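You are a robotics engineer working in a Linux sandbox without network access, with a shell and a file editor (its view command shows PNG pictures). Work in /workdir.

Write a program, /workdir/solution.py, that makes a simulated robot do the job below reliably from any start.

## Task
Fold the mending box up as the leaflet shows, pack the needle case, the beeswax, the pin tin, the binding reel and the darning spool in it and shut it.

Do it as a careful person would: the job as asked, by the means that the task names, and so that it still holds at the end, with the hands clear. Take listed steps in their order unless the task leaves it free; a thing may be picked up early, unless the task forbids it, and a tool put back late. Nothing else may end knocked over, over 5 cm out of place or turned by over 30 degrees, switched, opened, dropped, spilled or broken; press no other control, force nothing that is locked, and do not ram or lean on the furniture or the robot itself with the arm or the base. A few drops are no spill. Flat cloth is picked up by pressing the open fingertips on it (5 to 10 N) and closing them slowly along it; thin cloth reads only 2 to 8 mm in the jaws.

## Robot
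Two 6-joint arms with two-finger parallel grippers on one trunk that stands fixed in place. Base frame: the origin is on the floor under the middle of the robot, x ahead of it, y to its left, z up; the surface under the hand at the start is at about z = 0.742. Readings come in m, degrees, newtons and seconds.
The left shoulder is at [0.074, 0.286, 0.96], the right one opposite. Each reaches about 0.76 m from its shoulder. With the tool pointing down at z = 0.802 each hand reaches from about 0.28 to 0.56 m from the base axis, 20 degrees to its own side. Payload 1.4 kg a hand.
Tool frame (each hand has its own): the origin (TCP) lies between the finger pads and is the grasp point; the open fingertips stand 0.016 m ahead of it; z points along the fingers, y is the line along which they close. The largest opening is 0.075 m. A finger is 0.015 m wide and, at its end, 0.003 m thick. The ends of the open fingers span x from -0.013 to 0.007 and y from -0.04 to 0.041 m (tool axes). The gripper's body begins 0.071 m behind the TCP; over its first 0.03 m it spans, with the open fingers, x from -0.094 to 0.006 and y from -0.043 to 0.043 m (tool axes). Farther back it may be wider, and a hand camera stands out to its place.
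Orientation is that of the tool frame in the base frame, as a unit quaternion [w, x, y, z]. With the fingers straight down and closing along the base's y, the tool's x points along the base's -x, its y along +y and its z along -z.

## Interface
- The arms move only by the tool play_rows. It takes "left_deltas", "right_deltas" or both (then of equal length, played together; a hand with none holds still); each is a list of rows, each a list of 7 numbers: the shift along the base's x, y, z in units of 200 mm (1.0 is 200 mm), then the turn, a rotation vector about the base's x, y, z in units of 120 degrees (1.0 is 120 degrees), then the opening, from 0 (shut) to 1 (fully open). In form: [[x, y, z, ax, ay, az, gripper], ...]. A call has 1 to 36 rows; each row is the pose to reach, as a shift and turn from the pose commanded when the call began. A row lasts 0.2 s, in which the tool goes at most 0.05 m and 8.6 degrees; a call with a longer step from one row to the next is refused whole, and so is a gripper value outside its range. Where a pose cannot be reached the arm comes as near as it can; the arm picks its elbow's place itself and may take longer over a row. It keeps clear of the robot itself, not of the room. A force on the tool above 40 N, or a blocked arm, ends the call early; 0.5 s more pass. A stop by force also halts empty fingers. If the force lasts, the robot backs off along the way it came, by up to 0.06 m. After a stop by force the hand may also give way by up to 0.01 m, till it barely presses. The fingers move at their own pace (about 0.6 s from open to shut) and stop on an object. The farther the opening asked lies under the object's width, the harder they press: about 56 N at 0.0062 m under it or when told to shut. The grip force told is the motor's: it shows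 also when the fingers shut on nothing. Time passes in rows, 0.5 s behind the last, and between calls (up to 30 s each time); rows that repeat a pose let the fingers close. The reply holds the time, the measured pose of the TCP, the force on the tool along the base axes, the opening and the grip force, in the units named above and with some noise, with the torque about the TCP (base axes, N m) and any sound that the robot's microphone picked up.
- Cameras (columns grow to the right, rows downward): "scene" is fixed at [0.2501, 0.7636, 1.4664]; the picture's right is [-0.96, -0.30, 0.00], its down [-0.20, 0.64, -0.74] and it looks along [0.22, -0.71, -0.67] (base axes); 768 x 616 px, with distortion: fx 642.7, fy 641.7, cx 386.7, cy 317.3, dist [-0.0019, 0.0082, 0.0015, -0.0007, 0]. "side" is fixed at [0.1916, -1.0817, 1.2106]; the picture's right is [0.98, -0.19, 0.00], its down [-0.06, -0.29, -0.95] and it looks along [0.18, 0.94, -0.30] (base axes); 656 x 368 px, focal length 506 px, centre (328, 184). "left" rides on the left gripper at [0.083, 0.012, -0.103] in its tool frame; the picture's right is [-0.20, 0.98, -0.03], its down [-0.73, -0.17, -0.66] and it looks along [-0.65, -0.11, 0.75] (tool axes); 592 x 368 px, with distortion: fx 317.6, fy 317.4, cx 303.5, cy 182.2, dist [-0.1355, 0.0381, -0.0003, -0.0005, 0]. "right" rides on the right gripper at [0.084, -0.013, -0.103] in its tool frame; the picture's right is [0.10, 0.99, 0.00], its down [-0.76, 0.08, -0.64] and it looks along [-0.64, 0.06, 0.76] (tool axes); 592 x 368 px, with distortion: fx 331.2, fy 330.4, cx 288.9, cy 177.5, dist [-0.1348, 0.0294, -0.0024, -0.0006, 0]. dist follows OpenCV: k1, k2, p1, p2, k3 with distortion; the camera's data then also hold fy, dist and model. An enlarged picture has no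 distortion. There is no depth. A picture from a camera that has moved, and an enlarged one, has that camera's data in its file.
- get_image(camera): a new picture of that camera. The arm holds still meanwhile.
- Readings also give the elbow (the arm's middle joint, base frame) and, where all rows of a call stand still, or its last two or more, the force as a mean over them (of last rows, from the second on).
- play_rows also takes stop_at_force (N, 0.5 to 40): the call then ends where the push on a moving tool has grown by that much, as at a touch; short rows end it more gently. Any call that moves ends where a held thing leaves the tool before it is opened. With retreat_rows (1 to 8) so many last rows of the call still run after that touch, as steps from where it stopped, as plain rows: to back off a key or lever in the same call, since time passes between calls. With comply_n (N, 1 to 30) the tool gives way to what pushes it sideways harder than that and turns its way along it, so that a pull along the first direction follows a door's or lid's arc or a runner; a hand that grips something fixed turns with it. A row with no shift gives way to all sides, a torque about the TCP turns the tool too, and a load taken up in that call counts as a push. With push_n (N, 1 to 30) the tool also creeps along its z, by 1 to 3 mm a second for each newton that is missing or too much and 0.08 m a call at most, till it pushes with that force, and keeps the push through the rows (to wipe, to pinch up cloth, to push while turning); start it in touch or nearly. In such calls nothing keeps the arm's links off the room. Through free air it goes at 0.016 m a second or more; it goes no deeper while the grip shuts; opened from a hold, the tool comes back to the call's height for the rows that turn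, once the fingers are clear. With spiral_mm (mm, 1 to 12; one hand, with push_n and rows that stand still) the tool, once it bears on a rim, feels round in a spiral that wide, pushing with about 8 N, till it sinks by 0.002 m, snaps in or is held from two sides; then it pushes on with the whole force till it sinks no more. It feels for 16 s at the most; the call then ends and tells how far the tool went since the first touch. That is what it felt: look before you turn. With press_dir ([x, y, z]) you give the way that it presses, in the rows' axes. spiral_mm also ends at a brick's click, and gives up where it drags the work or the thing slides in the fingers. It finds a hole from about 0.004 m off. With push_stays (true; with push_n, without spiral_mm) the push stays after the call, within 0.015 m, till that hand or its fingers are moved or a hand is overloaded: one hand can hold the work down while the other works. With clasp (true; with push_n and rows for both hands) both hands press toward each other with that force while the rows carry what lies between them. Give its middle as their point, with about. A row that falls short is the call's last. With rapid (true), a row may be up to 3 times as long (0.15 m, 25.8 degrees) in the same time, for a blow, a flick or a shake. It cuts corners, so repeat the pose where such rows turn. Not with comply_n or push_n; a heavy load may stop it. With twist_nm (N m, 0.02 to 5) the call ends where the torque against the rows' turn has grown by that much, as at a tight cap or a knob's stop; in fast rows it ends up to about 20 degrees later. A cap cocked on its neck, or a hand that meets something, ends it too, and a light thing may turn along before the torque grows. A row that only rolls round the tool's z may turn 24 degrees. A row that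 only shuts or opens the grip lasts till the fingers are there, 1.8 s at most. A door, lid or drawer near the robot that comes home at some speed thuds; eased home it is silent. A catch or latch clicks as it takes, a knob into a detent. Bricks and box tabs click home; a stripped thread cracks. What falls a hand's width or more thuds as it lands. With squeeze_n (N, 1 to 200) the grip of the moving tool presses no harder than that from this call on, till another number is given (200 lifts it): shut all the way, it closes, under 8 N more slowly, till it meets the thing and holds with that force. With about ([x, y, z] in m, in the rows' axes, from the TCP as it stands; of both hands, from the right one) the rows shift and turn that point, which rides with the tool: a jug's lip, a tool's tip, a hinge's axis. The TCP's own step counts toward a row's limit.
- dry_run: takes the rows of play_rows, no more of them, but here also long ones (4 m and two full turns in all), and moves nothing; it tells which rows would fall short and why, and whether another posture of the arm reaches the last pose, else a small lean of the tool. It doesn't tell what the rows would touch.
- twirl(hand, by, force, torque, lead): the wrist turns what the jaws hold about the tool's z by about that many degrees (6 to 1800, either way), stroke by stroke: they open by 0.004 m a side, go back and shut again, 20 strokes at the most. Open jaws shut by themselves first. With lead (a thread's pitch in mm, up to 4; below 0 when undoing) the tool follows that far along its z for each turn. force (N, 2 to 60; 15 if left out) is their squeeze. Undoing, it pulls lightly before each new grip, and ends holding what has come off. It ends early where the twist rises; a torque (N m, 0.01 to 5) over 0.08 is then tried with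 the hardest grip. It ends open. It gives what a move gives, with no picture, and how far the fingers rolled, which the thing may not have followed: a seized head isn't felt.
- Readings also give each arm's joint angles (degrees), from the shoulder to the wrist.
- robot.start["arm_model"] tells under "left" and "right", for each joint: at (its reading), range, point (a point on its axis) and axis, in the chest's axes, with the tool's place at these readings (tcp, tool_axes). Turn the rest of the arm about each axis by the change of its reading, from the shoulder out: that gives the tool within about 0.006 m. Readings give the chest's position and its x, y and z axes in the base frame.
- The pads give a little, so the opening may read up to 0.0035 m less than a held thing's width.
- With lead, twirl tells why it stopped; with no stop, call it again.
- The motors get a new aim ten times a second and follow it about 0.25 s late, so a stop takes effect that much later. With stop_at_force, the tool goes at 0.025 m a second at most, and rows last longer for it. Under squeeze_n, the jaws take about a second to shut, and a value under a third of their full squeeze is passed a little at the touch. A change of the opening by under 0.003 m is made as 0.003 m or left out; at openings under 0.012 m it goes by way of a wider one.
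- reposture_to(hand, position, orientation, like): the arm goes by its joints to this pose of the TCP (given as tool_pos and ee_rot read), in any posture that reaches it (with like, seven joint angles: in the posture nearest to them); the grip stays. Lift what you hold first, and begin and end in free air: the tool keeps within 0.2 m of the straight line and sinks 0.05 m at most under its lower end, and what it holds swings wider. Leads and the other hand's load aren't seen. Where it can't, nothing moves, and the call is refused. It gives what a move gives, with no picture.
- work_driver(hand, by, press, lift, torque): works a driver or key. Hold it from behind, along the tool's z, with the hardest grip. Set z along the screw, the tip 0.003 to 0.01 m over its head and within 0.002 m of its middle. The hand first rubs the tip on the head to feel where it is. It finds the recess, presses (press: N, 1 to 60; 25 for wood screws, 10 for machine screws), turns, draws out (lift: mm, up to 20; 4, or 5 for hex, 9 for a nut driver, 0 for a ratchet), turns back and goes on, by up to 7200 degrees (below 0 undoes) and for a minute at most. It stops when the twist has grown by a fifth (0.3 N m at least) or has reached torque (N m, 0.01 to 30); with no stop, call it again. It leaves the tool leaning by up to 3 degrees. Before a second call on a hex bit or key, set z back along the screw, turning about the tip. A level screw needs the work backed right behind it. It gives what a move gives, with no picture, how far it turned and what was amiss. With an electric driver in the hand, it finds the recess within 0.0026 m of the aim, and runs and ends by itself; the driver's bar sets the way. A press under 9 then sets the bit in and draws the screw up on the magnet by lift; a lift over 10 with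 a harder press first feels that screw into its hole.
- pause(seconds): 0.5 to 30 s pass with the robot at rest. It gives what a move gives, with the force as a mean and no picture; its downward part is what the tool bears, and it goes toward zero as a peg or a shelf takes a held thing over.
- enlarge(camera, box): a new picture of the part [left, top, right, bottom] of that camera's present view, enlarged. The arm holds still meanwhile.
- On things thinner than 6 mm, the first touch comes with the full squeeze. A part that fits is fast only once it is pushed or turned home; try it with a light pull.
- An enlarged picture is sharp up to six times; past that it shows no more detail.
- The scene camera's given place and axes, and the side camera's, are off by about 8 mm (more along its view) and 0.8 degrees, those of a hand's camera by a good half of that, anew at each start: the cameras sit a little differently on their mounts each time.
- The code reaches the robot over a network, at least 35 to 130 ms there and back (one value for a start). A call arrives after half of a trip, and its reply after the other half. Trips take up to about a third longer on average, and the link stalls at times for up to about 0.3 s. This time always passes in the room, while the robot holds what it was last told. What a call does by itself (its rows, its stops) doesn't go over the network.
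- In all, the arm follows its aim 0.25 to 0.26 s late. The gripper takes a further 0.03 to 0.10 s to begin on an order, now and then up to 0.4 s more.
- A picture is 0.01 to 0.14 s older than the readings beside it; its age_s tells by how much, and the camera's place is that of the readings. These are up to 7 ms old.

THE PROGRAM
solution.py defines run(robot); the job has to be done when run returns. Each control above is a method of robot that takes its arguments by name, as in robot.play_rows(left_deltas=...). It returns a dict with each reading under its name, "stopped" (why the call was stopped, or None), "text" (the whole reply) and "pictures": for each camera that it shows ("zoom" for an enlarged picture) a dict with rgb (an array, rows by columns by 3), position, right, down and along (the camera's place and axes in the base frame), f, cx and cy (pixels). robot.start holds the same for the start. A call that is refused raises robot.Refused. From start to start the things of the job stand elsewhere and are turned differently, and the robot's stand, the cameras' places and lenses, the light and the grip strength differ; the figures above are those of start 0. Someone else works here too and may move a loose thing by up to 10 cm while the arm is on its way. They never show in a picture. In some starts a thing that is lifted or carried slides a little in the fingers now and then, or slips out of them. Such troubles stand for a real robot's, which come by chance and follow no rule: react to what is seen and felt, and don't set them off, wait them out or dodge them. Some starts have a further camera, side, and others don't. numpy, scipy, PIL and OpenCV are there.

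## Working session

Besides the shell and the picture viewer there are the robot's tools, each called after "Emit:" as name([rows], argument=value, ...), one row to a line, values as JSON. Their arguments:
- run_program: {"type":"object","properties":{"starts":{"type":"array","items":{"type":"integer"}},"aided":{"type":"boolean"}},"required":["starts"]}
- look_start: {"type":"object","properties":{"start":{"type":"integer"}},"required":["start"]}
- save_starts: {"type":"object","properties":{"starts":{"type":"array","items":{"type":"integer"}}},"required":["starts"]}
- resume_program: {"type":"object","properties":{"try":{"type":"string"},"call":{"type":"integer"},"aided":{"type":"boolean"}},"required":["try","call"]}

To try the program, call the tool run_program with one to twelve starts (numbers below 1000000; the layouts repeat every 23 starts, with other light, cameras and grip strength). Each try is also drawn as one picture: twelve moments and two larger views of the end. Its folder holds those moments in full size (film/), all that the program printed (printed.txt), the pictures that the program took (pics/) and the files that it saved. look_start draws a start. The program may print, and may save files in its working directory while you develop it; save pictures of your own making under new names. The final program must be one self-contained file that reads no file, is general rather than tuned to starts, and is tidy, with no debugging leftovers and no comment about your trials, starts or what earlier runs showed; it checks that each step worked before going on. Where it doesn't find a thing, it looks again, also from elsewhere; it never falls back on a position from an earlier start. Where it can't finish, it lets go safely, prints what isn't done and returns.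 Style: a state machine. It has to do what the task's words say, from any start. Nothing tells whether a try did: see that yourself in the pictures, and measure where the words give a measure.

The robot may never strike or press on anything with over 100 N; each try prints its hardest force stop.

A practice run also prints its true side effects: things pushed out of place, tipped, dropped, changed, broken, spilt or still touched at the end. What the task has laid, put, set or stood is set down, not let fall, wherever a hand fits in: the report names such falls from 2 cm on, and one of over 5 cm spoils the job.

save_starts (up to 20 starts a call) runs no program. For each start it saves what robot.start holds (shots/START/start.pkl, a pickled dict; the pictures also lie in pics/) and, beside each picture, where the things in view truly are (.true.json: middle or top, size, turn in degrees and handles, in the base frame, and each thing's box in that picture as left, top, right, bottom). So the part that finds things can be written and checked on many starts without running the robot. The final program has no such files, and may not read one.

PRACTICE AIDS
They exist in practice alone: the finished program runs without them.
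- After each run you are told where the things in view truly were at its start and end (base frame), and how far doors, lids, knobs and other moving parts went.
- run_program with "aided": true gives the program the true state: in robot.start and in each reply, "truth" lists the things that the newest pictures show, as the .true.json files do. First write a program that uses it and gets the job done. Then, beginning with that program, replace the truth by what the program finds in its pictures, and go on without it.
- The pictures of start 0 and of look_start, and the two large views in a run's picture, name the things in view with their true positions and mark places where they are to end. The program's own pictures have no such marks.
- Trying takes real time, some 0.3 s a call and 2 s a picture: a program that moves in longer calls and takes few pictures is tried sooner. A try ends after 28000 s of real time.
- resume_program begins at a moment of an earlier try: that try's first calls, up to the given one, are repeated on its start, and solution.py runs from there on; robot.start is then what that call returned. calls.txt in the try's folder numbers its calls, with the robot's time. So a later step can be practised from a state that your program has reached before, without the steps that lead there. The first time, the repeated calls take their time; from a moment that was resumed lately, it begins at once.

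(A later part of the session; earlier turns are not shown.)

```bash
cd /workdir; cat pic.py; ls runs/070_start305/pics | grep png | sort -n | tail -70 | tr '\n' ' '
```

```text
"""pic.py run scale calls... : montage of the pictures taken at these calls"""
import sys,glob,cv2,numpy as np
d=glob.glob('runs/%s*'%sys.argv[1])[0]; k=float(sys.argv[2]); want=list(map(int,sys.argv[3:]))
pc=[int(c[0]) for c in map(str.split,open(d+'/calls.txt')) if c[-1] in('get_image','enlarge')]
P=sorted(glob.glob(d+'/pics/*.png'),key=lambda p:int(p.split('/')[-1].split('_')[0])); n=min(len(P),len(pc)); P,pc=P[-n:],pc[-n:]
I=[]
for w in want:
    j=int(np.argmin(np.abs(np.array(pc)-w))); im=cv2.imread(P[j]); s=k*700/im.shape[1]; im=cv2.resize(im,(int(k*700),int(im.shape[0]*s)))
    cv2.putText(im,str(pc[j]),(4,16),0,.5,(0,255,255)); I.append(im)
h=max(i.shape[0] for i in I); I=[np.pad(i,((0,h-i.shape[0]),(0,0),(0,0))) for i in I]; c=min(len(I),max(1,int(2.2/k))); I+=[0*I[0]]*(-len(I)%c)
cv2.imwrite('/tmp/m.png',np.vstack([np.hstack(I[i:i+c]) for i in range(0,len(I),c)]))
914_zoom.png 915_zoom.png 917_zoom.png 918_zoom.png 919_left.png 929_zoom.png 930_zoom.png 932_left.png 945_zoom.png 946_zoom.png 956_zoom.png 957_zoom.png 959_right.png 967_zoom.png 968_zoom.png 977_left.png 979_zoom.png 980_zoom.png 981_zoom.png 982_zoom.png 985_zoom.png 986_zoom.png 987_left.png 995_zoom.png 996_zoom.png 997_right.png 1013_zoom.png 1014_zoom.png 1015_left.png 1019_zoom.png 1020_zoom.png 1021_left.png 1052_zoom.png 1053_zoom.png 1055_left.png 1057_zoom.png 1058_zoom.png 1059_left.png 1071_zoom.png 1072_zoom.png 1074_zoom.png 1075_zoom.png 1076_right.png 1093_zoom.png 1094_zoom.png 1095_zoom.png 1096_zoom.png 1097_zoom.png 1098_zoom.png 1099_zoom.png 1100_zoom.png 1101_zoom.png 1102_zoom.png 1103_zoom.png 1105_zoom.png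 1107_zoom.png 1108_zoom.png 1109_right.png 1122_zoom.png 1123_zoom.png 1124_zoom.png 1125_zoom.png 1126_zoom.png 1127_zoom.png 1128_zoom.png 1129_zoom.png 1130_zoom.png 1132_zoom.png 1133_zoom.png 1134_zoom.png 
```

```bash
cd /workdir; python3 pic.py 070_start305 0.7 917 931 950 956 988 991 993 1007 1010 1028 1041 1056
```

```text
(no output)
```

View /tmp/m.png

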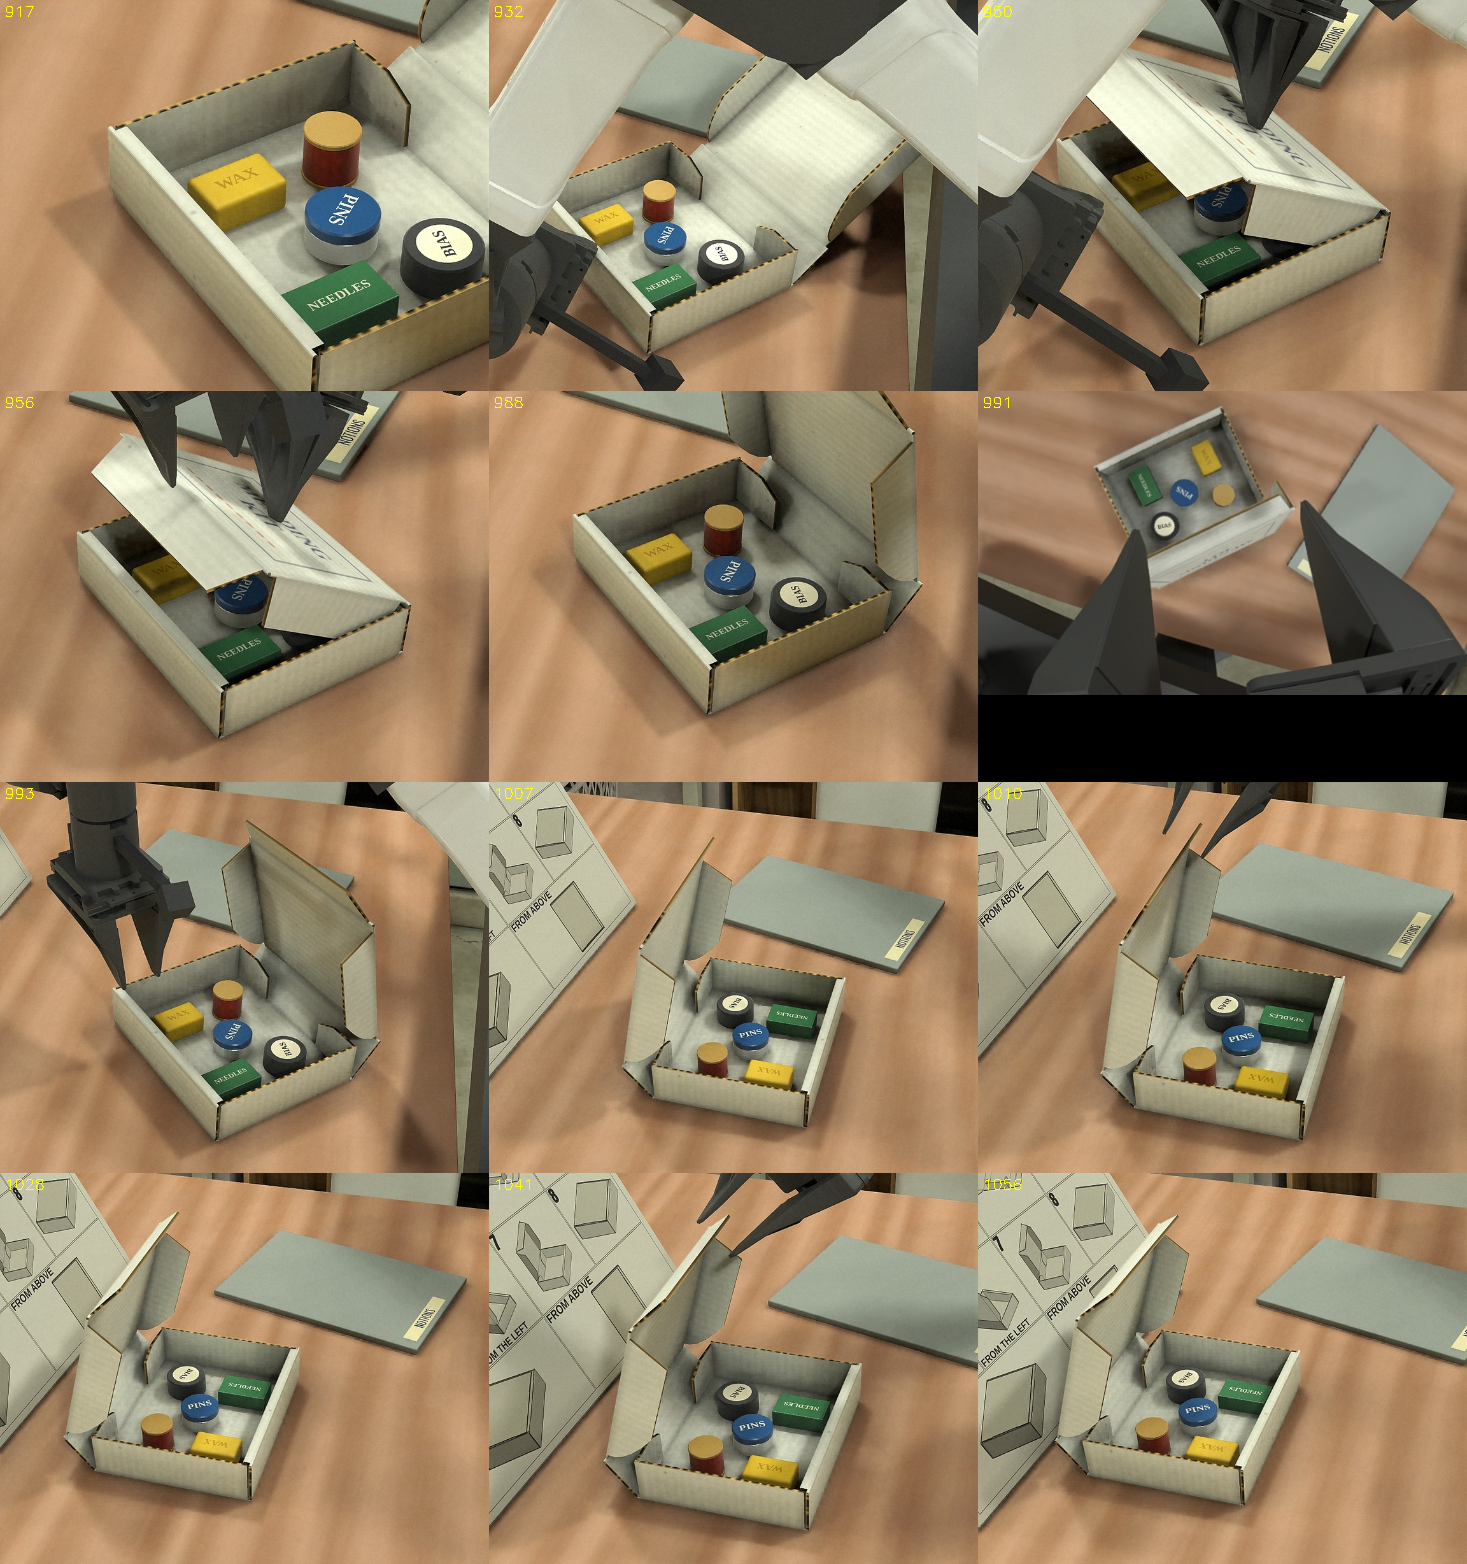

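```bash
cd /workdir; cat src/plan.py
```

```text
class Repertoire:
    """All the ways of one step, as arrays, with what each leaves between the hand and the carton."""

    def __init__(self, box, step):
        made = [(option, *step.script(box, **option)) for option in step.options]
        made = [m for m in made if m[2] < 1]
        self.box, self.step, self.options, self.cost = box, step, [m[0] for m in made], np.array([m[2] for m in made])
        self.ways = [m[1] for m in made]
        self.T, self.gap, self.push = (np.array([[getattr(s, field) for s in way] for way in self.ways]) for field in ('T', 'gap', 'push'))
        self.known = {}

    def hand_ease(self, arm, k):
        """1 or more where the hand has ample room beside the carton and over the table; 0 where it has none."""
        if (arm, k) not in self.known:
            B = arm.hand_balls(self.T[k], self.gap[k])
            gaps = panel_gaps(np.array([s.box.stack for s in self.ways[k]]), B)
            gaps[:, :FINGERS] += np.array([[name in s.touch for name in NAMES] for s in self.ways[k]])[:, None]
            gaps = np.minimum(gaps.min(2), B[..., 2] - B[..., 3] - self.box.T[2, 3] + (np.arange(B.shape[1]) < PADS) * 0.008)
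            self.known[arm, k] = min(gaps[:, :PADS].min() / 0.003, gaps[:, PADS:].min() / 0.012)
        return self.known[arm, k]

    def raised(self, k):
        """Where the carton's edges swing up high in one of the ways."""
        if k not in self.known:
            P = np.array([s.box.outline()[::5] for s in self.ways[k]])
            self.known[k] = P[P[..., 2] > np.maximum(P[0, :, 2] + 0.01, self.box.T[2, 3] + 0.05)]
        return self.known[k]


PLACES = np.moveaxis(np.mgrid[0.22:0.55:0.02, 0:0.45:0.02, -217.5:76:7.5], 0, -1)
Plan = namedtuple('Plan', 'merit arm step option pin swept')


class Planner(Watcher):
    """Chooses an arm and a way for a step, and a place where the other hand can hold the carton down meanwhile."""

    setbacks = 0

    def offers(self, stock, M, arm, least):
        """The ways that an arm can take with the carton moved by M, the likeliest first. Setbacks shuffle them, so that tries differ."""
        reached = arm.reach(M @ stock.T)
        leaned = reached + arm.lean(reached, stock.push @ M[:3, :3].T)
        eases = np.minimum(np.minimum(arm.spare(reached), arm.spare(leaned)).min(1) / (10 * DEG), 1)
        if stock.step.script is not picking:  # Without a look from the hand, a stretched arm is not exact enough.
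            eases = np.minimum(eases, np.maximum(4 * arm.amends(reached)[1].min(1) - 3, 0.28))
        eases -= (eases - 0.25) * min(0.2 * self.setbacks, 0.7) * np.random.default_rng((self.setbacks, len(arm.side))).random(len(eases))
        smooth = np.abs(np.diff(reached, axis=1)).max((1, 2)) < 70 * DEG
        for k in sorted(np.where((eases > 0.25) & smooth)[0], key=lambda k: stock.cost[k] - eases[k]):
            bound, ease, Q, sent = eases[k] - stock.cost[k], eases[k], reached[k], leaned[k]
            if bound < least:
                return
            ease = min(ease, stock.hand_ease(arm, k), 1)
            if ease > max(0.25, least + stock.cost[k]):
                B = np.array([arm.balls(q, stock.gap[k]) for q in (Q, sent)])
                links, P = B[0, :, :LINKS], apply(M, stock.raised(k))
                low = min(panel_gaps(M @ np.array([s.box.stack for s in stock.ways[k]]), links).min(),
                          (links[..., 2] - links[..., 3]).min() - self.table)
                swing = np.minimum(P[:, 0] - 0.14, lookup(self.ground.tall, P)).min(initial=1)
                ease = min(ease, min(self.room(arm, B[0]).min() - 0.01, self.own_room(arm, B[1]).min() - 0.01, low, swing) / 0.02)
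                if ease > max(0.25, least + stock.cost[k]):
                    yield bound, ease, k, np.concatenate(B)

    def pins(self, arm, box, force, spots):
        """Postures in which shut fingertips can press the carton down, the room they have, and their balls."""
        rows = np.array(list(itertools.product(range(len(spots)), (0, 20, 35, 50), (-35, 0, 35), (-100, -50, 0, 50, 100))))
        P = apply(box.T, np.c_[spots, np.full(len(spots), 1.5)] * MM)[rows[:, 0]]
        yaw = np.arctan2(*(P - arm.base)[:, 1::-1].T)
        T = arm.chain(np.c_[-arm.mirror * yaw, 0 * yaw, 0 * yaw, (rows[:, 1:] * (-1, 1, 1) + (180, 90, 0)) * DEG])[0]
        T[:, :3, 3] = P - T[:, :3, :3] @ TIP - UP * ((blade(np.eye(4), 0) - TIP) @ T[:, 2, :3].T).min(0)[:, None]
        Q, above = arm.reach(T), arm.reach(pose(p=0.04 * UP) @ T)
        sent = Q + arm.lean(Q, -force * UP)
        ease = np.min([arm.spare(q) / (10 * DEG) for q in (Q, sent, above)] + [2.4 - 1.7 * np.abs((sent - Q) / MOST_LEAN).max(1)], 0)
        T, Q, sent, ease = (a[ease > 0.25] for a in (T, Q, sent, ease))
        B = np.stack([arm.balls(Q, 0.0), arm.balls(sent, 0.0)], 1)
        if len(B):
            gaps = panel_gaps(box.stack, B[:, 0])
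            gaps[:, LINKS:LINKS + PADS, 0] = 1
            room = np.minimum(self.room(arm, B[:, 0]), self.own_room(arm, B[:, 1]))
            inside = lookup(self.ground.edge, T[:, :3, 3])
            ease = np.min([ease, (np.minimum(room, inside - 0.01) - 0.01) / 0.02, gaps.min((1, 2)) / 0.016 - 0.15,
                           1.3 * -T[:, 2, 2] - 0.2], 0)
        best = np.argsort(-ease)[:(ease > 0.25).sum()]
        return T[best], ease[best], B[best]

    def plan(self, stock, M=np.eye(4), least=-1.0, enough=9.0, arms=None, avoid=None):
        """The best plan, or None. Its merit is over `least`; the search ends at one that has `enough`."""
        best = None
        for arm in (arms or self.arms) if stock.ways else ():
            pins = None
            for bound, ease, k, B in itertools.islice(self.offers(stock, M, arm, least), 8 if stock.step.pin else None):
                if best and best.merit >= min(bound, enough):
                    break
                pin, swept = None, bulk(B[::2]).reshape(-1, 4)
                if avoid is not None:
                    ease = min(ease, (ball_gap(swept, avoid) - 0.008) / 0.025)
                if stock.step.pin:
                    pins = T, pin_ease, P = pins or self.pins(self.other(arm), stock.box.placed(M @ stock.box.T), *stock.step.pin)
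                    between = ball_gap(bulk(P).reshape(len(P), -1, 4), swept) if len(T) else -np.ones(1)
                    if between.max() < -0.06:
                        break
                    likely = np.argsort(-np.minimum(pin_ease, between / 0.03))[:4]
                    both = np.minimum(pin_ease[likely], (ball_gap(P[likely], B.reshape(-1, 4)).min(1) - 0.012) / 0.025)
                    ease, pin = min(ease, both.max()), T[likely[both.argmax()]]
                if ease > 0.25 and ease - stock.cost[k] > least:
                    least = ease - stock.cost[k]
                    best = Plan(least, arm, stock.step, stock.options[k], pin, swept)
        return best

    def duet(self, lead, seconds, *terms):
        """Plans for one arm to take the lead, and the other one the rest while it keeps clear of the first; or None."""
        firsts = filter(None, (self.plan(lead, *terms, arms=[arm]) for arm in self.arms))
        return best_team([first] + [self.plan(stock, *terms, arms=[self.other(first.arm)], avoid=first.swept) for stock in seconds]
                         for first in firsts)

    def elbow_room(self, places):
        """For each place, how far the carton would be from what stands about, and its tray from the table's edge."""
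        def spread(local):
            x, y = level_axes(places[..., 2] * DEG)
            return places[..., None, :] * (1, 1, 0) + local[:, :1] * x[..., None, :] + local[:, 1:2] * y[..., None, :]

        local = apply(inv(self.box.T), self.box.outline()[::5])
        P, loose = spread(local), [np.linalg.norm(CELLS - item.T[:2, 3], axis=2) - 0.03 for item in self.loose_items()]
        tiers = np.minimum.accumulate([self.ground.tall - 0.01, np.min([self.ground.tall] + loose, 0), self.ground.board])
        about = np.select([local[:, 2] > 0.055, local[:, 2] > 0.02], [lookup(tier, P) for tier in tiers[:2]], lookup(tiers[2], P))
        room = np.minimum(about, P[..., 0] - np.where(local[:, 2] > 0.03, 0.14, 0.08)).min(-1)
        return np.minimum(room, lookup(self.ground.edge, spread(np.array(mirrored((0.07, -0.1), (0.07, 0.1))))).min(-1) + 0.02)

    def better_place(self, team_at, turning):
        """A route for the carton to a place where the work is easy; after setbacks tighter places count too.

        `team_at(M, least, enough)` gives the plans for the carton moved by M.
        """
        here = vec(*self.box.T[:2, 3], wrap(heading(self.box.T) + 1.2) / DEG - 1.2 / DEG)
        node = start = np.unravel_index(np.linalg.norm((PLACES - here) / (0.02, 0.02, 7.5), axis=3).argmin(), PLACES.shape[:3])
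        places = PLACES + (here - PLACES[start]) * (0, 0, 1)
        room = np.where(turning | (np.arange(places.shape[2]) == start[2]), self.elbow_room(places), -1)
        toll = np.maximum(0.025 - room, 0) ** 2 * 8000
        effort, hop = np.full(room.shape, 1e6), np.linalg.norm(np.mgrid[-1:2, -1:2, -1:2], axis=0)
        effort[start] = 0
        for _ in range(70):
            effort = np.minimum(effort, ndimage.grey_erosion(effort, structure=-hop, mode='nearest') + toll)
        stride, needed = 1 + (turning and not self.setbacks), max(0.018 - 0.007 * self.setbacks, 0)
        best, likely = -0.8, np.argwhere((room > needed) & (np.indices(room.shape)[:2] % stride == 0).all(0))
        for k in sorted(map(tuple, likely), key=lambda k: effort[k]):
            least, merit = max(best + 0.015 * effort[k] + 0.05, -0.1), 0.7
            for turn in (0, -4, 4):
                team = least < merit and team_at(self.place(places[k] + (0, 0, turn)) @ inv(self.box.T), least, merit)
                merit = min(merit, worth(team))
            if merit > least:
                best, node = merit - 0.015 * effort[k], k
        log('place', places[node], best, effort[node], room[node])  #D
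        route = []
        while node != start:
            route.append(places[node])
            around = [tuple(np.clip(np.add(node, d), 0, np.subtract(room.shape, 1))) for d in itertools.product((-1, 0, 1), repeat=3)]
            node = min((k for k in around if k != node), key=lambda k: effort[k] + math.dist(k, node))
        route = np.array([here] + route[::-1])
        route[1:-1] = (route[:-2] + route[1:-1] + route[2:]) / 3
        return [self.place(p) for p in route[:0:-2][::-1]]

    def place(self, where):
        return pose(rot(UP * where[2] * DEG), (*where[:2], self.table + THICK / 2))


def worth(team):
    return min(plan.merit for plan in team) if team and all(team) else -9


def best_team(teams):
    return max((team for team in teams if worth(team) > -9), key=worth, default=None)


def bulk(B):
    """The few balls that make up most of an arm."""
    return B[..., np.r_[5:LINKS, LINKS + PADS:B.shape[-2]:4, LINKS, -7, -6], :]
```

```bash
cd /workdir; cat src/ways.py
```

```text
# ---------------------------------------------------------------------------------------------
# Ways to work the carton. Each gives the hand's stations for one choice of grip and posture.
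# ---------------------------------------------------------------------------------------------

Station = namedtuple('Station', 'phase T gap box touch push', defaults=((), np.zeros(3)))
BLADE = np.array([(x, y, 16 - back) for back in np.arange(0.3, 50) for x in (5.5, 0, -6.5 - 0.7 * back) for y in (0, 3 + back / 7)]) * MM


def choices(**values):
    return [dict(zip(values, row)) for row in itertools.product(*values.values())]


def hand_of(name):
    return 1 if name.endswith('R') else -1


def ears_of(side):
    return ['ear' + side[-1], 'rear' + side[-1]]


def blade(T, gap, fingers=(1, -1)):
    """Points on the edges of the fingers."""
    return apply(T, np.vstack([(BLADE + (0, gap / 2, 0)) * (1, finger, 1) for finger in fingers]))


def touching(T, points, box, panel):
    """The tool moved square to a panel till the first of its points meets the outer face, and that spot of the panel."""
    local = apply(inv(box.frame[panel]), points)
    local = local[within(PANELS[panel]['outline'], local)]
    spot = local[local[:, 2].argmax()]
    return shifted(T, box.along(0, 0, -THICK / 2 - spot[2], panel)), spot / MM


def gripping(box, panel, spot, inward, skew, flip):
    """Tool pose that holds a panel by its faces, with the fingertips at this spot."""
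    z = rot(UP * skew * DEG) @ vec(*inward, 0)
    return tip_at(box.frame[panel][:3, :3] @ np.column_stack([flip * np.cross(UP, z), flip * UP, z]), box.at(*spot, 0, panel))


def rocked(box, crease, angle):
    """The whole carton tipped over the front or back edge of its floor."""
    return box.placed(box.T @ turn_about(PANELS[crease]['hinge'], PANELS[crease]['axis'], -angle * DEG))


def ear_lift(box, ear, flip, misses):
    """One finger bears on the end of a flat ear and takes it up by friction."""
    end, inward = (-130, box.along(0, 1)) if ear.startswith('ear') else (124, box.along(0, -1))
    gap, x = 0.03, hand_of(ear) * (110 if end < 0 else 113)
    R = aimed(-UP + 0.14 * inward, flip * box.along(1, 0))
    pad = TIP - vec(0, gap / 2, 0) * np.sign(R[:, 1] @ inward)

    def at(state, ahead, up=0.0):
        turn = state.frame[ear][:3, :3] @ box.T[:3, :3].T
        turned = rot(rotvec(turn) * 0.35) @ R
        return pose(turned, state.at(x, end, -1.1, ear) + turn @ inward * ahead + UP * up - turned @ pad), gap, state

    flat = box.bent(**{ear: 0})
    near = NAMES
    way = [Station('over', *at(flat, -0.005, 0.03)), Station('near', *at(flat, -0.005, 0.009)),
           Station('meet', *at(flat, -0.005), near), Station('meet', *at(flat, 0), near, -4 * UP),
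           Station('meet', *at(flat, 0.001), near, 3.5 * inward - 4 * UP)]
    for angle in (10, 22, 36, 52, 68):
        state = box.bent(**{ear: angle})
        way.append(Station('lift', *at(state, 0.001), [ear], 3.5 * state.along(0, -np.sign(end), 0, ear)))
    away = shifted(way[-1].T, 0.02 * UP - 0.01 * inward)
    return way + [Station('leave', away, gap, box.bent(**{ear: 32})),
                  Station('leave', shifted(away, 0.02 * UP), gap, box.bent(**{ear: 32}))], min(0.12 * misses, 0.6)


def straddling(box, panel, T, spot, gap, run):
    """Stations that bring the open fingers round a panel and shut them, and by how much they rub it on the way."""
    T = tip_at(T[:3, :3], box.at(*spot, 0, panel))
    normal = box.along(0, 0, 1, panel)
    inward = unit(T[:3, 2] - normal * (normal @ T[:3, 2]))
    T = shifted(T, 0.009 * (T[:3, 2] - inward))
    T = shifted(T, UP * max(0, box.T[2, 3] - 0.5 * MM - blade(T, gap)[:, 2].min()))
    rub = 0
    for finger in (1, -1):
        local = apply(inv(box.frame[panel]), blade(T, gap, [finger]))
        rub = (THICK / 2 - local[within(PANELS[panel]['outline'], local), 2] * np.sign(finger * T[:3, 1] @ normal)).max(initial=rub)
    near = shifted(T, 2 * MM * UP - run * inward)
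    return [Station('over', backed(near, 0.025), gap, box), Station('near', near, gap, box),
            Station('meet', T, gap, box, [panel]), Station('grip', T, 0.0, box, [panel])], rub


def releasing(station, run):
    return [station._replace(phase='open', gap=0.024), station._replace(phase='leave', gap=0.024, T=backed(station.T, run))]


def side_fold(box, ear, twist, skew, flip, angle, backward=0):
    """Take a raised ear by its faces, and with it swing the side wall up to this angle. Past upright the ear is bent back."""
    side, m = PANELS[ear]['parent'], hand_of(ear)
    end = -1 if ear.startswith('ear') else 1
    spot = (m * 115, end * 104 - 2)

    def held(phase, wall, bend):
        state = box.bent(**{side: wall, ear: bend})
        return Station(phase, gripping(state, ear, spot, (-m, 0), m * end * skew, flip), 0.0, state, [ear, side])

    start, rest = box[side] + twist, resting(angle) + 5
    way, rub = straddling(box, ear, held('bend', start, box[ear]).T, spot, 0.026, 0.03)
    way += [held('bend', wall, np.interp(wall, (85, 112, 128), (box[ear], 2, -backward))) for wall in np.linspace(start, angle, 7)]
    way += [held('ease', wall, np.interp(wall, (95, 128), (box[ear] if angle <= 90 else 5, -backward)))
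            for wall in np.linspace(angle, rest, 4)[1:]]
    return way + releasing(way[-1], 0.05), rub / 0.005 + abs(skew - 10) / 200 + twist / 300


def leaning(box, tilt, bearing, roll):
    return box.T[:3, :3] @ rot(tilt * DEG * level_axes(bearing * DEG)[0]) @ aimed(-UP, level_axes(roll * DEG)[0])


def bearing_on(R, gap, fingers, box, panel, edge, depth):
    """Tool pose in which the fingers bear on a wall's outer face this far in from its edge, or with their flank on that edge."""
    F, axis = box.frame[panel], PANELS[panel]['axis']
    inward, z = np.cross(axis, UP), R[:, 2] @ F[:3, :3]
    slope = rot(axis * max(0, math.atan2(-z[2], z @ inward)))
    inward, ahead, edge = F[:3, :3] @ slope @ inward, F[:3, :3] @ slope @ UP, box.at(*edge, -1.5, panel)
    P = blade(pose(R), gap, fingers)
    start = P[(P @ (R[:, 2] + ahead / 3)).argmax()]
    P = P[(start - P) @ inward < depth] - start
    return pose(R, edge + depth * inward - start - (P @ ahead).max() * ahead)


def ear_fold(box, ear, tilt, bearing, roll, follow, angle):
    """Shut fingertips sweep a standing ear round, well past square."""
    end, R = -1 if ear.startswith('ear') else 1, leaning(box, tilt, bearing, roll)
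    way, cost = [], 0
    for bend in np.linspace(min(box[ear], 20), angle, 6):
        state = box.bent(**{ear: bend})
        T = tip_at(R @ rot(-UP * hand_of(ear) * end * follow * bend * DEG), state.at(hand_of(ear) * 111, end * 113, 0, ear))
        met, spot = touching(T, blade(T, 0), state, ear)
        cost = max(cost, (apart(met, T)[0] / 0.014) ** 2, (110 - abs(spot[1])) / 20)
        way.append(Station('bend', met, 0.0, state, [ear], state.along(0, 0, 1.5, ear)))
    clear = shifted(way[0].T, way[0].box.along(0, 0, -0.012, ear))
    eased = [station._replace(phase='ease', push=np.zeros(3)) for station in way[-2:1:-1]]
    return [Station('over', shifted(clear, 0.045 * UP), 0.0, box), Station('near', clear, 0.0, box)] + way + eased + [
        eased[-1]._replace(phase='leave', T=backed(eased[-1].T, 0.055))], cost


def rocking(box, crease, side, along, skew, flip, angle):
    """Hold a side wall and tip the tray onto its front or back wall, which the table folds."""
    m, end = hand_of(side), -1 if crease == 'front' else 1
    spot = (m * 109, end * along)

    def held(phase, tilt, bend):
        state = rocked(box.bent(**{crease: max(tilt, bend)}), crease, tilt)
        return Station(phase, shifted(gripping(state, side, spot, (-m, 0), -m * end * skew, flip), UP * MM * min(tilt, 2)),
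                       0.0, state, [side])

    way = straddling(box, side, held('meet', 0, 0).T, spot, 0.026, 0.048)[0]
    way += [held('bend', tilt, box[crease]) for tilt in np.linspace(0, angle, 6)[1:]]
    way += [held('ease', tilt, resting(angle) + 5) for tilt in np.linspace(angle, 0, 6)[1:]]
    return way + releasing(way[-1], 0.06), abs(skew - 20) / 200 + (40 - along) / 100 + (crease == 'back') * (90 - angle) / 35


def carrying(box, panel, along, angle, skew, flip, route):
    """Hold a raised wall at this angle or more, and slide the carton through the poses of the route. A tray's side is kept leaning out."""
    m = hand_of(panel)
    spot, inward = ((along, -97), (0, 1)) if panel == 'front' else ((m * 111, along), (-m, 0))
    held = box.bent(**{panel: 86 if panel in box.held else max(box[panel], angle)})
    T = gripping(held, panel, spot, inward, skew, flip)
    (way, rub), touch = straddling(box, panel, T, spot, 0.032, 0.042), [panel]
    if panel == 'front':
        middle, touch = box.along(0, 0.0033), ['front', 'top', 'inner', 'earL', 'earR']
        way, T = [s._replace(T=shifted(s.T, middle), touch=touch) for s in way], shifted(T, middle)
    way += [Station('carry', place @ inv(box.T) @ T, 0.0, held.placed(place), touch) for place in [box.T] + route]
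    way += releasing(way[-1]._replace(box=box.placed(way[-1].box.T)), 0.05)
    return way, rub / 0.005 + (abs(skew) + max(angle - box[panel], 0)) / 150


def towing(box, ear, tilt, flip, route):
    """Take the flat blank lightly by the edges of a raised ear, and slide it through the poses of the route."""
    def at(phase, place, height, gap):
        state = box.placed(place)
        R = aimed(-UP, flip * state.along(0, 1)) @ rot(vec(0, tilt * DEG, 0))
        spot = state.at(hand_of(ear) * 114, -95 if ear.startswith('ear') else 93, height + 7 * abs(R[2, 0]))
        return Station(phase, tip_at(R, spot), gap, state, [ear, PANELS[ear]['parent'], 'front', 'back'])

    way = [at('over', box.T, 55, 0.052), at('near', box.T, 28, 0.052), at('meet', box.T, 4, 0.052), at('nip', box.T, 4, 0.038)]
    way += [at('tow', place, 5, 0.038) for place in route]
    return way + [at('open', route[-1], 5, 0.05), at('leave', route[-1], 55, 0.05)], abs(tilt) / 100


def dragging(box, spot, tilt, bearing, roll, route):
    """Press the shut fingertips on the floor and slide the carton through the poses of a route that does not turn it."""
    def at(phase, place, height, push=np.zeros(3)):
        state = box.placed(place)
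        return Station(phase, tip_at(R, state.at(*spot, height + 6 * abs(R[2, 0]))), 0.0, state, ['floor'], push)

    R = leaning(box, tilt, bearing, roll)
    way = [at('over', box.T, 50), at('near', box.T, 10), at('meet', box.T, 0), at('meet', box.T, 0, -6 * UP)]
    way += [at('drag', place, 0, 4 * unit((place - before)[:3, 3]) - 6 * UP) for before, place in zip([box.T] + route, route)]
    return way + [at('leave', route[-1], height) for height in (2, 50)], tilt / 200


def seating(box, x, force, skew, roll):
    """Press on top of the double wall, over a tab."""
    def at(phase, height, push=0):
        return Station(phase, tip_at(R, box.at(x, -71, 45 + height - push * GIVE / MM)), 0.0, box, NAMES, -push * UP)

    R = leaning(box, skew, 90, roll)
    way = [at('over', 35), at('near', 10), at('meet', 0), at('meet', 0, force), at('meet', -1, force), at('leave', 0), at('leave', 35)]
    return way, abs(skew) / 100 + 0.3 * abs(math.cos(roll * DEG))


def rolling(box, x, skew, flip, tilt):
    """One finger pushes the inner wall up and over, both press the double wall shut, and the first drags its tabs down into the floor."""
    def posture(curl):
        R = (box.T[:3, :3] @ rot(vec(np.interp(curl, (90, 155), (tilt, 0)) * DEG, 0, 0))
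             @ rot(vec(0, skew * DEG, 0)) @ aimed(-UP, (flip, 0, 0)))
        return R, np.sign(R[:, 1] @ box.along(0, 1))

    def at(phase, front, top, inner, force):
        state, curl = box.bent(front=front, top=top, inner=inner), top + inner
        (R, finger), gap = posture(curl), np.interp(front, (30, 70), (0.012, 0.046))
        if curl > 90:
            gap = min(gap, apply(inv(box.T), state.at(x, -156.4, -1.5, 'inner'))[1] + 0.0785 + 0.004 * (curl < 170))
        push = state.along(0, 0, force, 'inner')
        push[:2] *= np.interp(curl, (90, 140), (1, 0))
        return Station(phase, bearing_on(R, gap, [finger], state, 'inner', (x, -168.4), 0.012), gap, state, touch, push)

    def raising(phase, front, force):
        """A wall that has been rolled before stays curled; then the outer finger raises it."""
        if curled < 70:
            return at(phase, front, box['top'] + 3 * force, box['inner'] + 2.5 * force, force)
        (R, finger), state = posture(0), box.bent(front=front)
        return Station(phase, bearing_on(R, 0.06, [-finger], state, 'front', (x, -119.8), 0.009), 0.06, state, touch,
                       state.along(0, 0, 2.5 * force, 'front'))

    touch, curled = ['front', 'top', 'inner'], box['top'] + box['inner']
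    first = raising('near', box['front'], 0)
    way = [first._replace(phase='over', T=shifted(first.T, box.along(0, -0.03, 0.03))),
           first._replace(T=shifted(first.T, box.along(0, -0.012)))]
    way += [raising('raise', front, 2) for front in np.linspace(box['front'], 90, 4)]
    way += [at('roll', 91, top, 13, 5) for top in (15, 30, 45, 60, 75, 90) if top + 13 > curled]
    way += [at('roll', 90, 92, inner, 6) for inner in (25, 38, 50, 62, 74)]
    last = at('press', 90, 90, 90, 0)._replace(gap=0.0, touch=touch + ['floor'])
    way += [last] + [last._replace(phase='lock', gap=0.015, push=box.along(0, -13, -force)) for force in (4, 10, 15)]
    return way + releasing(last, 0.07), abs(skew) / 120 + abs(x) / 200 + abs(tilt - 30) / 100


def edge_fold(box, panel, along, skew, flip, twist, sink, angle):
    """Take a wing or the flap by its faces and bend it to this angle, while the lid sinks by `sink` degrees."""
    m = hand_of(panel)
    spot, inward = ((along, 279.5), (0, -1)) if panel == 'flap' else ((m * 103, 205 + along / 2), (-m, 0))

    def held(phase, bend, low):
        state = rocked(box.bent(**{panel: bend}), 'back', low)
        return Station(phase, gripping(state, panel, spot, inward, skew, flip), 0.0, state, [panel])

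    way = straddling(box, panel, held('bend', box[panel] + twist, 0).T, spot, 0.034, 0.035)[0]
    way += [held('bend', *both) for both in np.linspace((box[panel] + twist, 0), (angle, sink), 6)]
    way += [held('ease', *both) for both in np.linspace((angle, sink), (max(resting(angle), box[panel]) + 5, 0), 4)[1:]]
    return way + releasing(way[-1], 0.045), abs(skew) / 250 + sink / 250 + twist / 300


def spanning(box, upper, lower, skew, flip):
    """Tool pose and opening that put one fingertip on each of two points, which lie one behind the other."""
    x, y = -flip * box.along(1, 0), flip * unit(upper - lower)
    R = rot(flip * y * skew * DEG) @ np.column_stack([x, y, np.cross(x, y)])
    return pose(R, (upper + lower) / 2 - R @ (TIP - vec(0.006, 0, 0) * np.sign(skew) * flip)), np.linalg.norm(upper - lower)


def steadying(box, depth, skew, flip):
    """Hold the tray down and back while the lid comes over: one fingertip on top of the front wall, one before it."""
    T, gap = spanning(box, box.at(0, -71.5, 44.5), box.at(0, -78, 44.5 - depth), skew, flip)
    touch, after = ['front', 'top', 'inner', 'earL', 'earR'], box.bent(back=90, lid=58)

    def at(phase, y, z, state=box, push=(0, 0)):
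        return Station(phase, shifted(T, box.along(0, y, z) * MM), gap, state, touch, box.along(0, *push))

    return [at('over', -35, 25), at('near', -14, 4), at('meet', 0, 4), at('meet', 0, 0, box, (0, -5)), at('hold', 0, 0, after, (6, -18)),
            at('leave', 0, 0, after), at('leave', -20, 12, after)], abs(skew) / 120 + abs(depth - 10) / 20


def lid_push(box, x, tilt, bearing, roll):
    """Shut fingertips bring the lid up and over, and then stand behind the back wall."""
    R = leaning(box, tilt, bearing, roll)

    def at(phase, back, lid, depth):
        state = box.bent(back=back, lid=lid)
        T = bearing_on(R, 0, (1, -1), state, 'lid', (x, 263.2), depth * MM)
        return Station(phase, T, 0.0, state, ['lid', 'flap'], state.along(0, 0, 220 / (143 - depth), 'lid'))

    first = at('near', box['back'], box['lid'], 20)._replace(push=np.zeros(3))
    clear = shifted(first.T, box.along(0, 0.018))
    way = [first._replace(phase='over', T=shifted(clear, box.along(0, 0.025, 0.03))), first._replace(T=clear)]
    way += [at('raise', *stage, 20) for stage in ((48, 8), (60, 15), (72, 20), (80, 28)) if sum(stage) > box['back'] + box['lid']]
    way += [at('lower', *stage) for stage in ((85, 32, 55), (90, 34, 85), (90, 42, 88), (90, 50, 90), (90, 58, 90))]
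    state = box.bent(back=90, lid=62)
    T = shifted(bearing_on(R, 0, (1, -1), state, 'back', (x, 119.7), 0.01), box.along(0, -0.002))
    behind, touch = shifted(T, box.along(0, 0.015)), ['lid', 'back', 'rearL', 'rearR']
    way += [Station('round', P, 0.0, state, touch)
            for P in (shifted(way[-1].T, box.along(0, 0.012, 0.012)), shifted(behind, 0.035 * UP), behind)]
    state = state.bent(lid=90, flap=90)
    return way + [Station('brace', T, 0.0, state, touch, box.along(0, -1)), Station('leave', behind, 0.0, state, touch),
                  Station('leave', backed(behind, 0.05), 0.0, state)], abs(x) / 150 + abs(bearing - 180) / 300


def tucking(box, x, skew, flip):
    """One fingertip holds the lid down, the other bends the flap in and leads it behind the front wall."""
    def at(phase, lid, flap, upper, lower, force):
        state = box.bent(back=90, lid=lid, flap=flap)
        T, gap = spanning(box, state.at(x, 119.7 + upper, -1.5, 'lid'), state.at(x, 119.7 + lower[0], lower[1], 'lid'), skew, flip)
        return Station(phase, T, gap, state, ['lid', 'flap', 'top', 'inner', 'front', 'earL', 'earR'], state.along(0, *force, 'lid'))

    def bending(phase, lid, flap, clear=0):
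        lower = 143.5 + (24 * math.cos(flap * DEG) + 1.5) / math.sin(flap * DEG) + clear
        return at(phase, lid, flap, min(lower - 36, 131), (lower, 24), (-max(0, flap - box['flap']) ** 0.5 / 2, 1.3))

    first = bending('hold', 62, box['flap'], 4)
    above = first._replace(box=first.box.bent(lid=58), push=np.zeros(3))
    way = [above._replace(phase='over', T=shifted(first.T, 0.055 * UP)),
           above._replace(phase='near', T=shifted(first.T, 0.028 * UP)), first]
    way += [bending('tuck', *stage) for stage in ((63, 70), (65, 90), (68, 103), (72, 111), (78.5, 111)) if stage[1] > box['flap']]
    way += [at('free', 79, 97, 100, lower, (0, 2)) for lower in ((145, 17), (152, 8), (152, -4))]
    way += [at('shut', 90, 90, 100, (151, -4), (0, 4)), at('press', 90, 90, 100, (151, -4), (0, 12))]
    eased = way[-1]._replace(phase='ease', push=np.zeros(3))
    return way + [eased, eased._replace(phase='leave', T=shifted(eased.T, 0.05 * UP))], abs(x) / 150 + abs(skew) / 150


def round_item(box, item, yaw, tilt, gap):
    """Stations that come down to an item from above the walls."""
    R = item.T[:3, :3] @ aimed(-UP, level_axes(yaw * DEG)[0]) @ rot(vec(0, tilt * DEG, 0))
    T = tip_at(R, item.T[:3, 3] + UP * item.size[2] / 2 + 2 * MM * R[:, 0])
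    T = backed(T, (blade(T, 0)[:, 2].min() - item.T[2, 3] - 4.5 * MM) / R[2, 2])
    return [Station('over', shifted(T, UP * (box.T[2, 3] + 0.064 - item.T[2, 3])), gap, box),
            Station('near', shifted(T, UP * item.size[2]), gap, box), Station('meet', T, gap, box, ['floor'])]


def crowding(balls, others):
    """A cost that grows from 0 to 1 as the room between the balls and the other items shrinks from 10 mm to 1 mm."""
    return max([(0.01 - ball_gap(balls, other.balls)) / 0.009 for other in others] + [0])


def finger_balls(station):
    P = blade(station.T, station.gap)[::5]
    return np.c_[P, 0 * P[:, 0]]


def picking(box, item, yaw, tilt, play, others):
    way = round_item(box, item, yaw, tilt, item.size[int(yaw % 180 == 0)] + play * MM)
    cost = (18 - play) / 30 + abs(tilt) / 300 + 0.15 * (yaw % 180 != 0 and not item.round)
    return way + [way[0]._replace(phase='lift', gap=0.0)], cost + crowding(finger_balls(way[-1]), others) / 2


def stowed(box, item):
    """Whether an item stands on the carton's floor, out of the way of the wings and the flap."""
    return (np.abs(apply(inv(box.T), item.balls[:, :3])[:, :2] - (0, 4 * MM)) < (0.08, 0.064)).all()


def stowing(box, item, yaw, tilt, slot, turn, others):
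    item = item.placed(box.T @ pose(rot(UP * turn * DEG), vec(*slot, 1.5) * MM))
    way = round_item(box, item, yaw, tilt, item.size[int(yaw % 180 == 0)] + 8 * MM)
    cost = abs(tilt) / 300 + 0.1 * (turn % 180 != 0 and not item.round)
    return way + [way[0]._replace(phase='leave')], cost + crowding(np.vstack([item.balls, finger_balls(way[-1])]), others)


def resting(angle):
    """The angle that a crease springs back to after it was bent this far."""
    return np.interp(angle, (15, 47, 87, 108, 137, 170), (0, 19, 43, 55, 76, 111))
```

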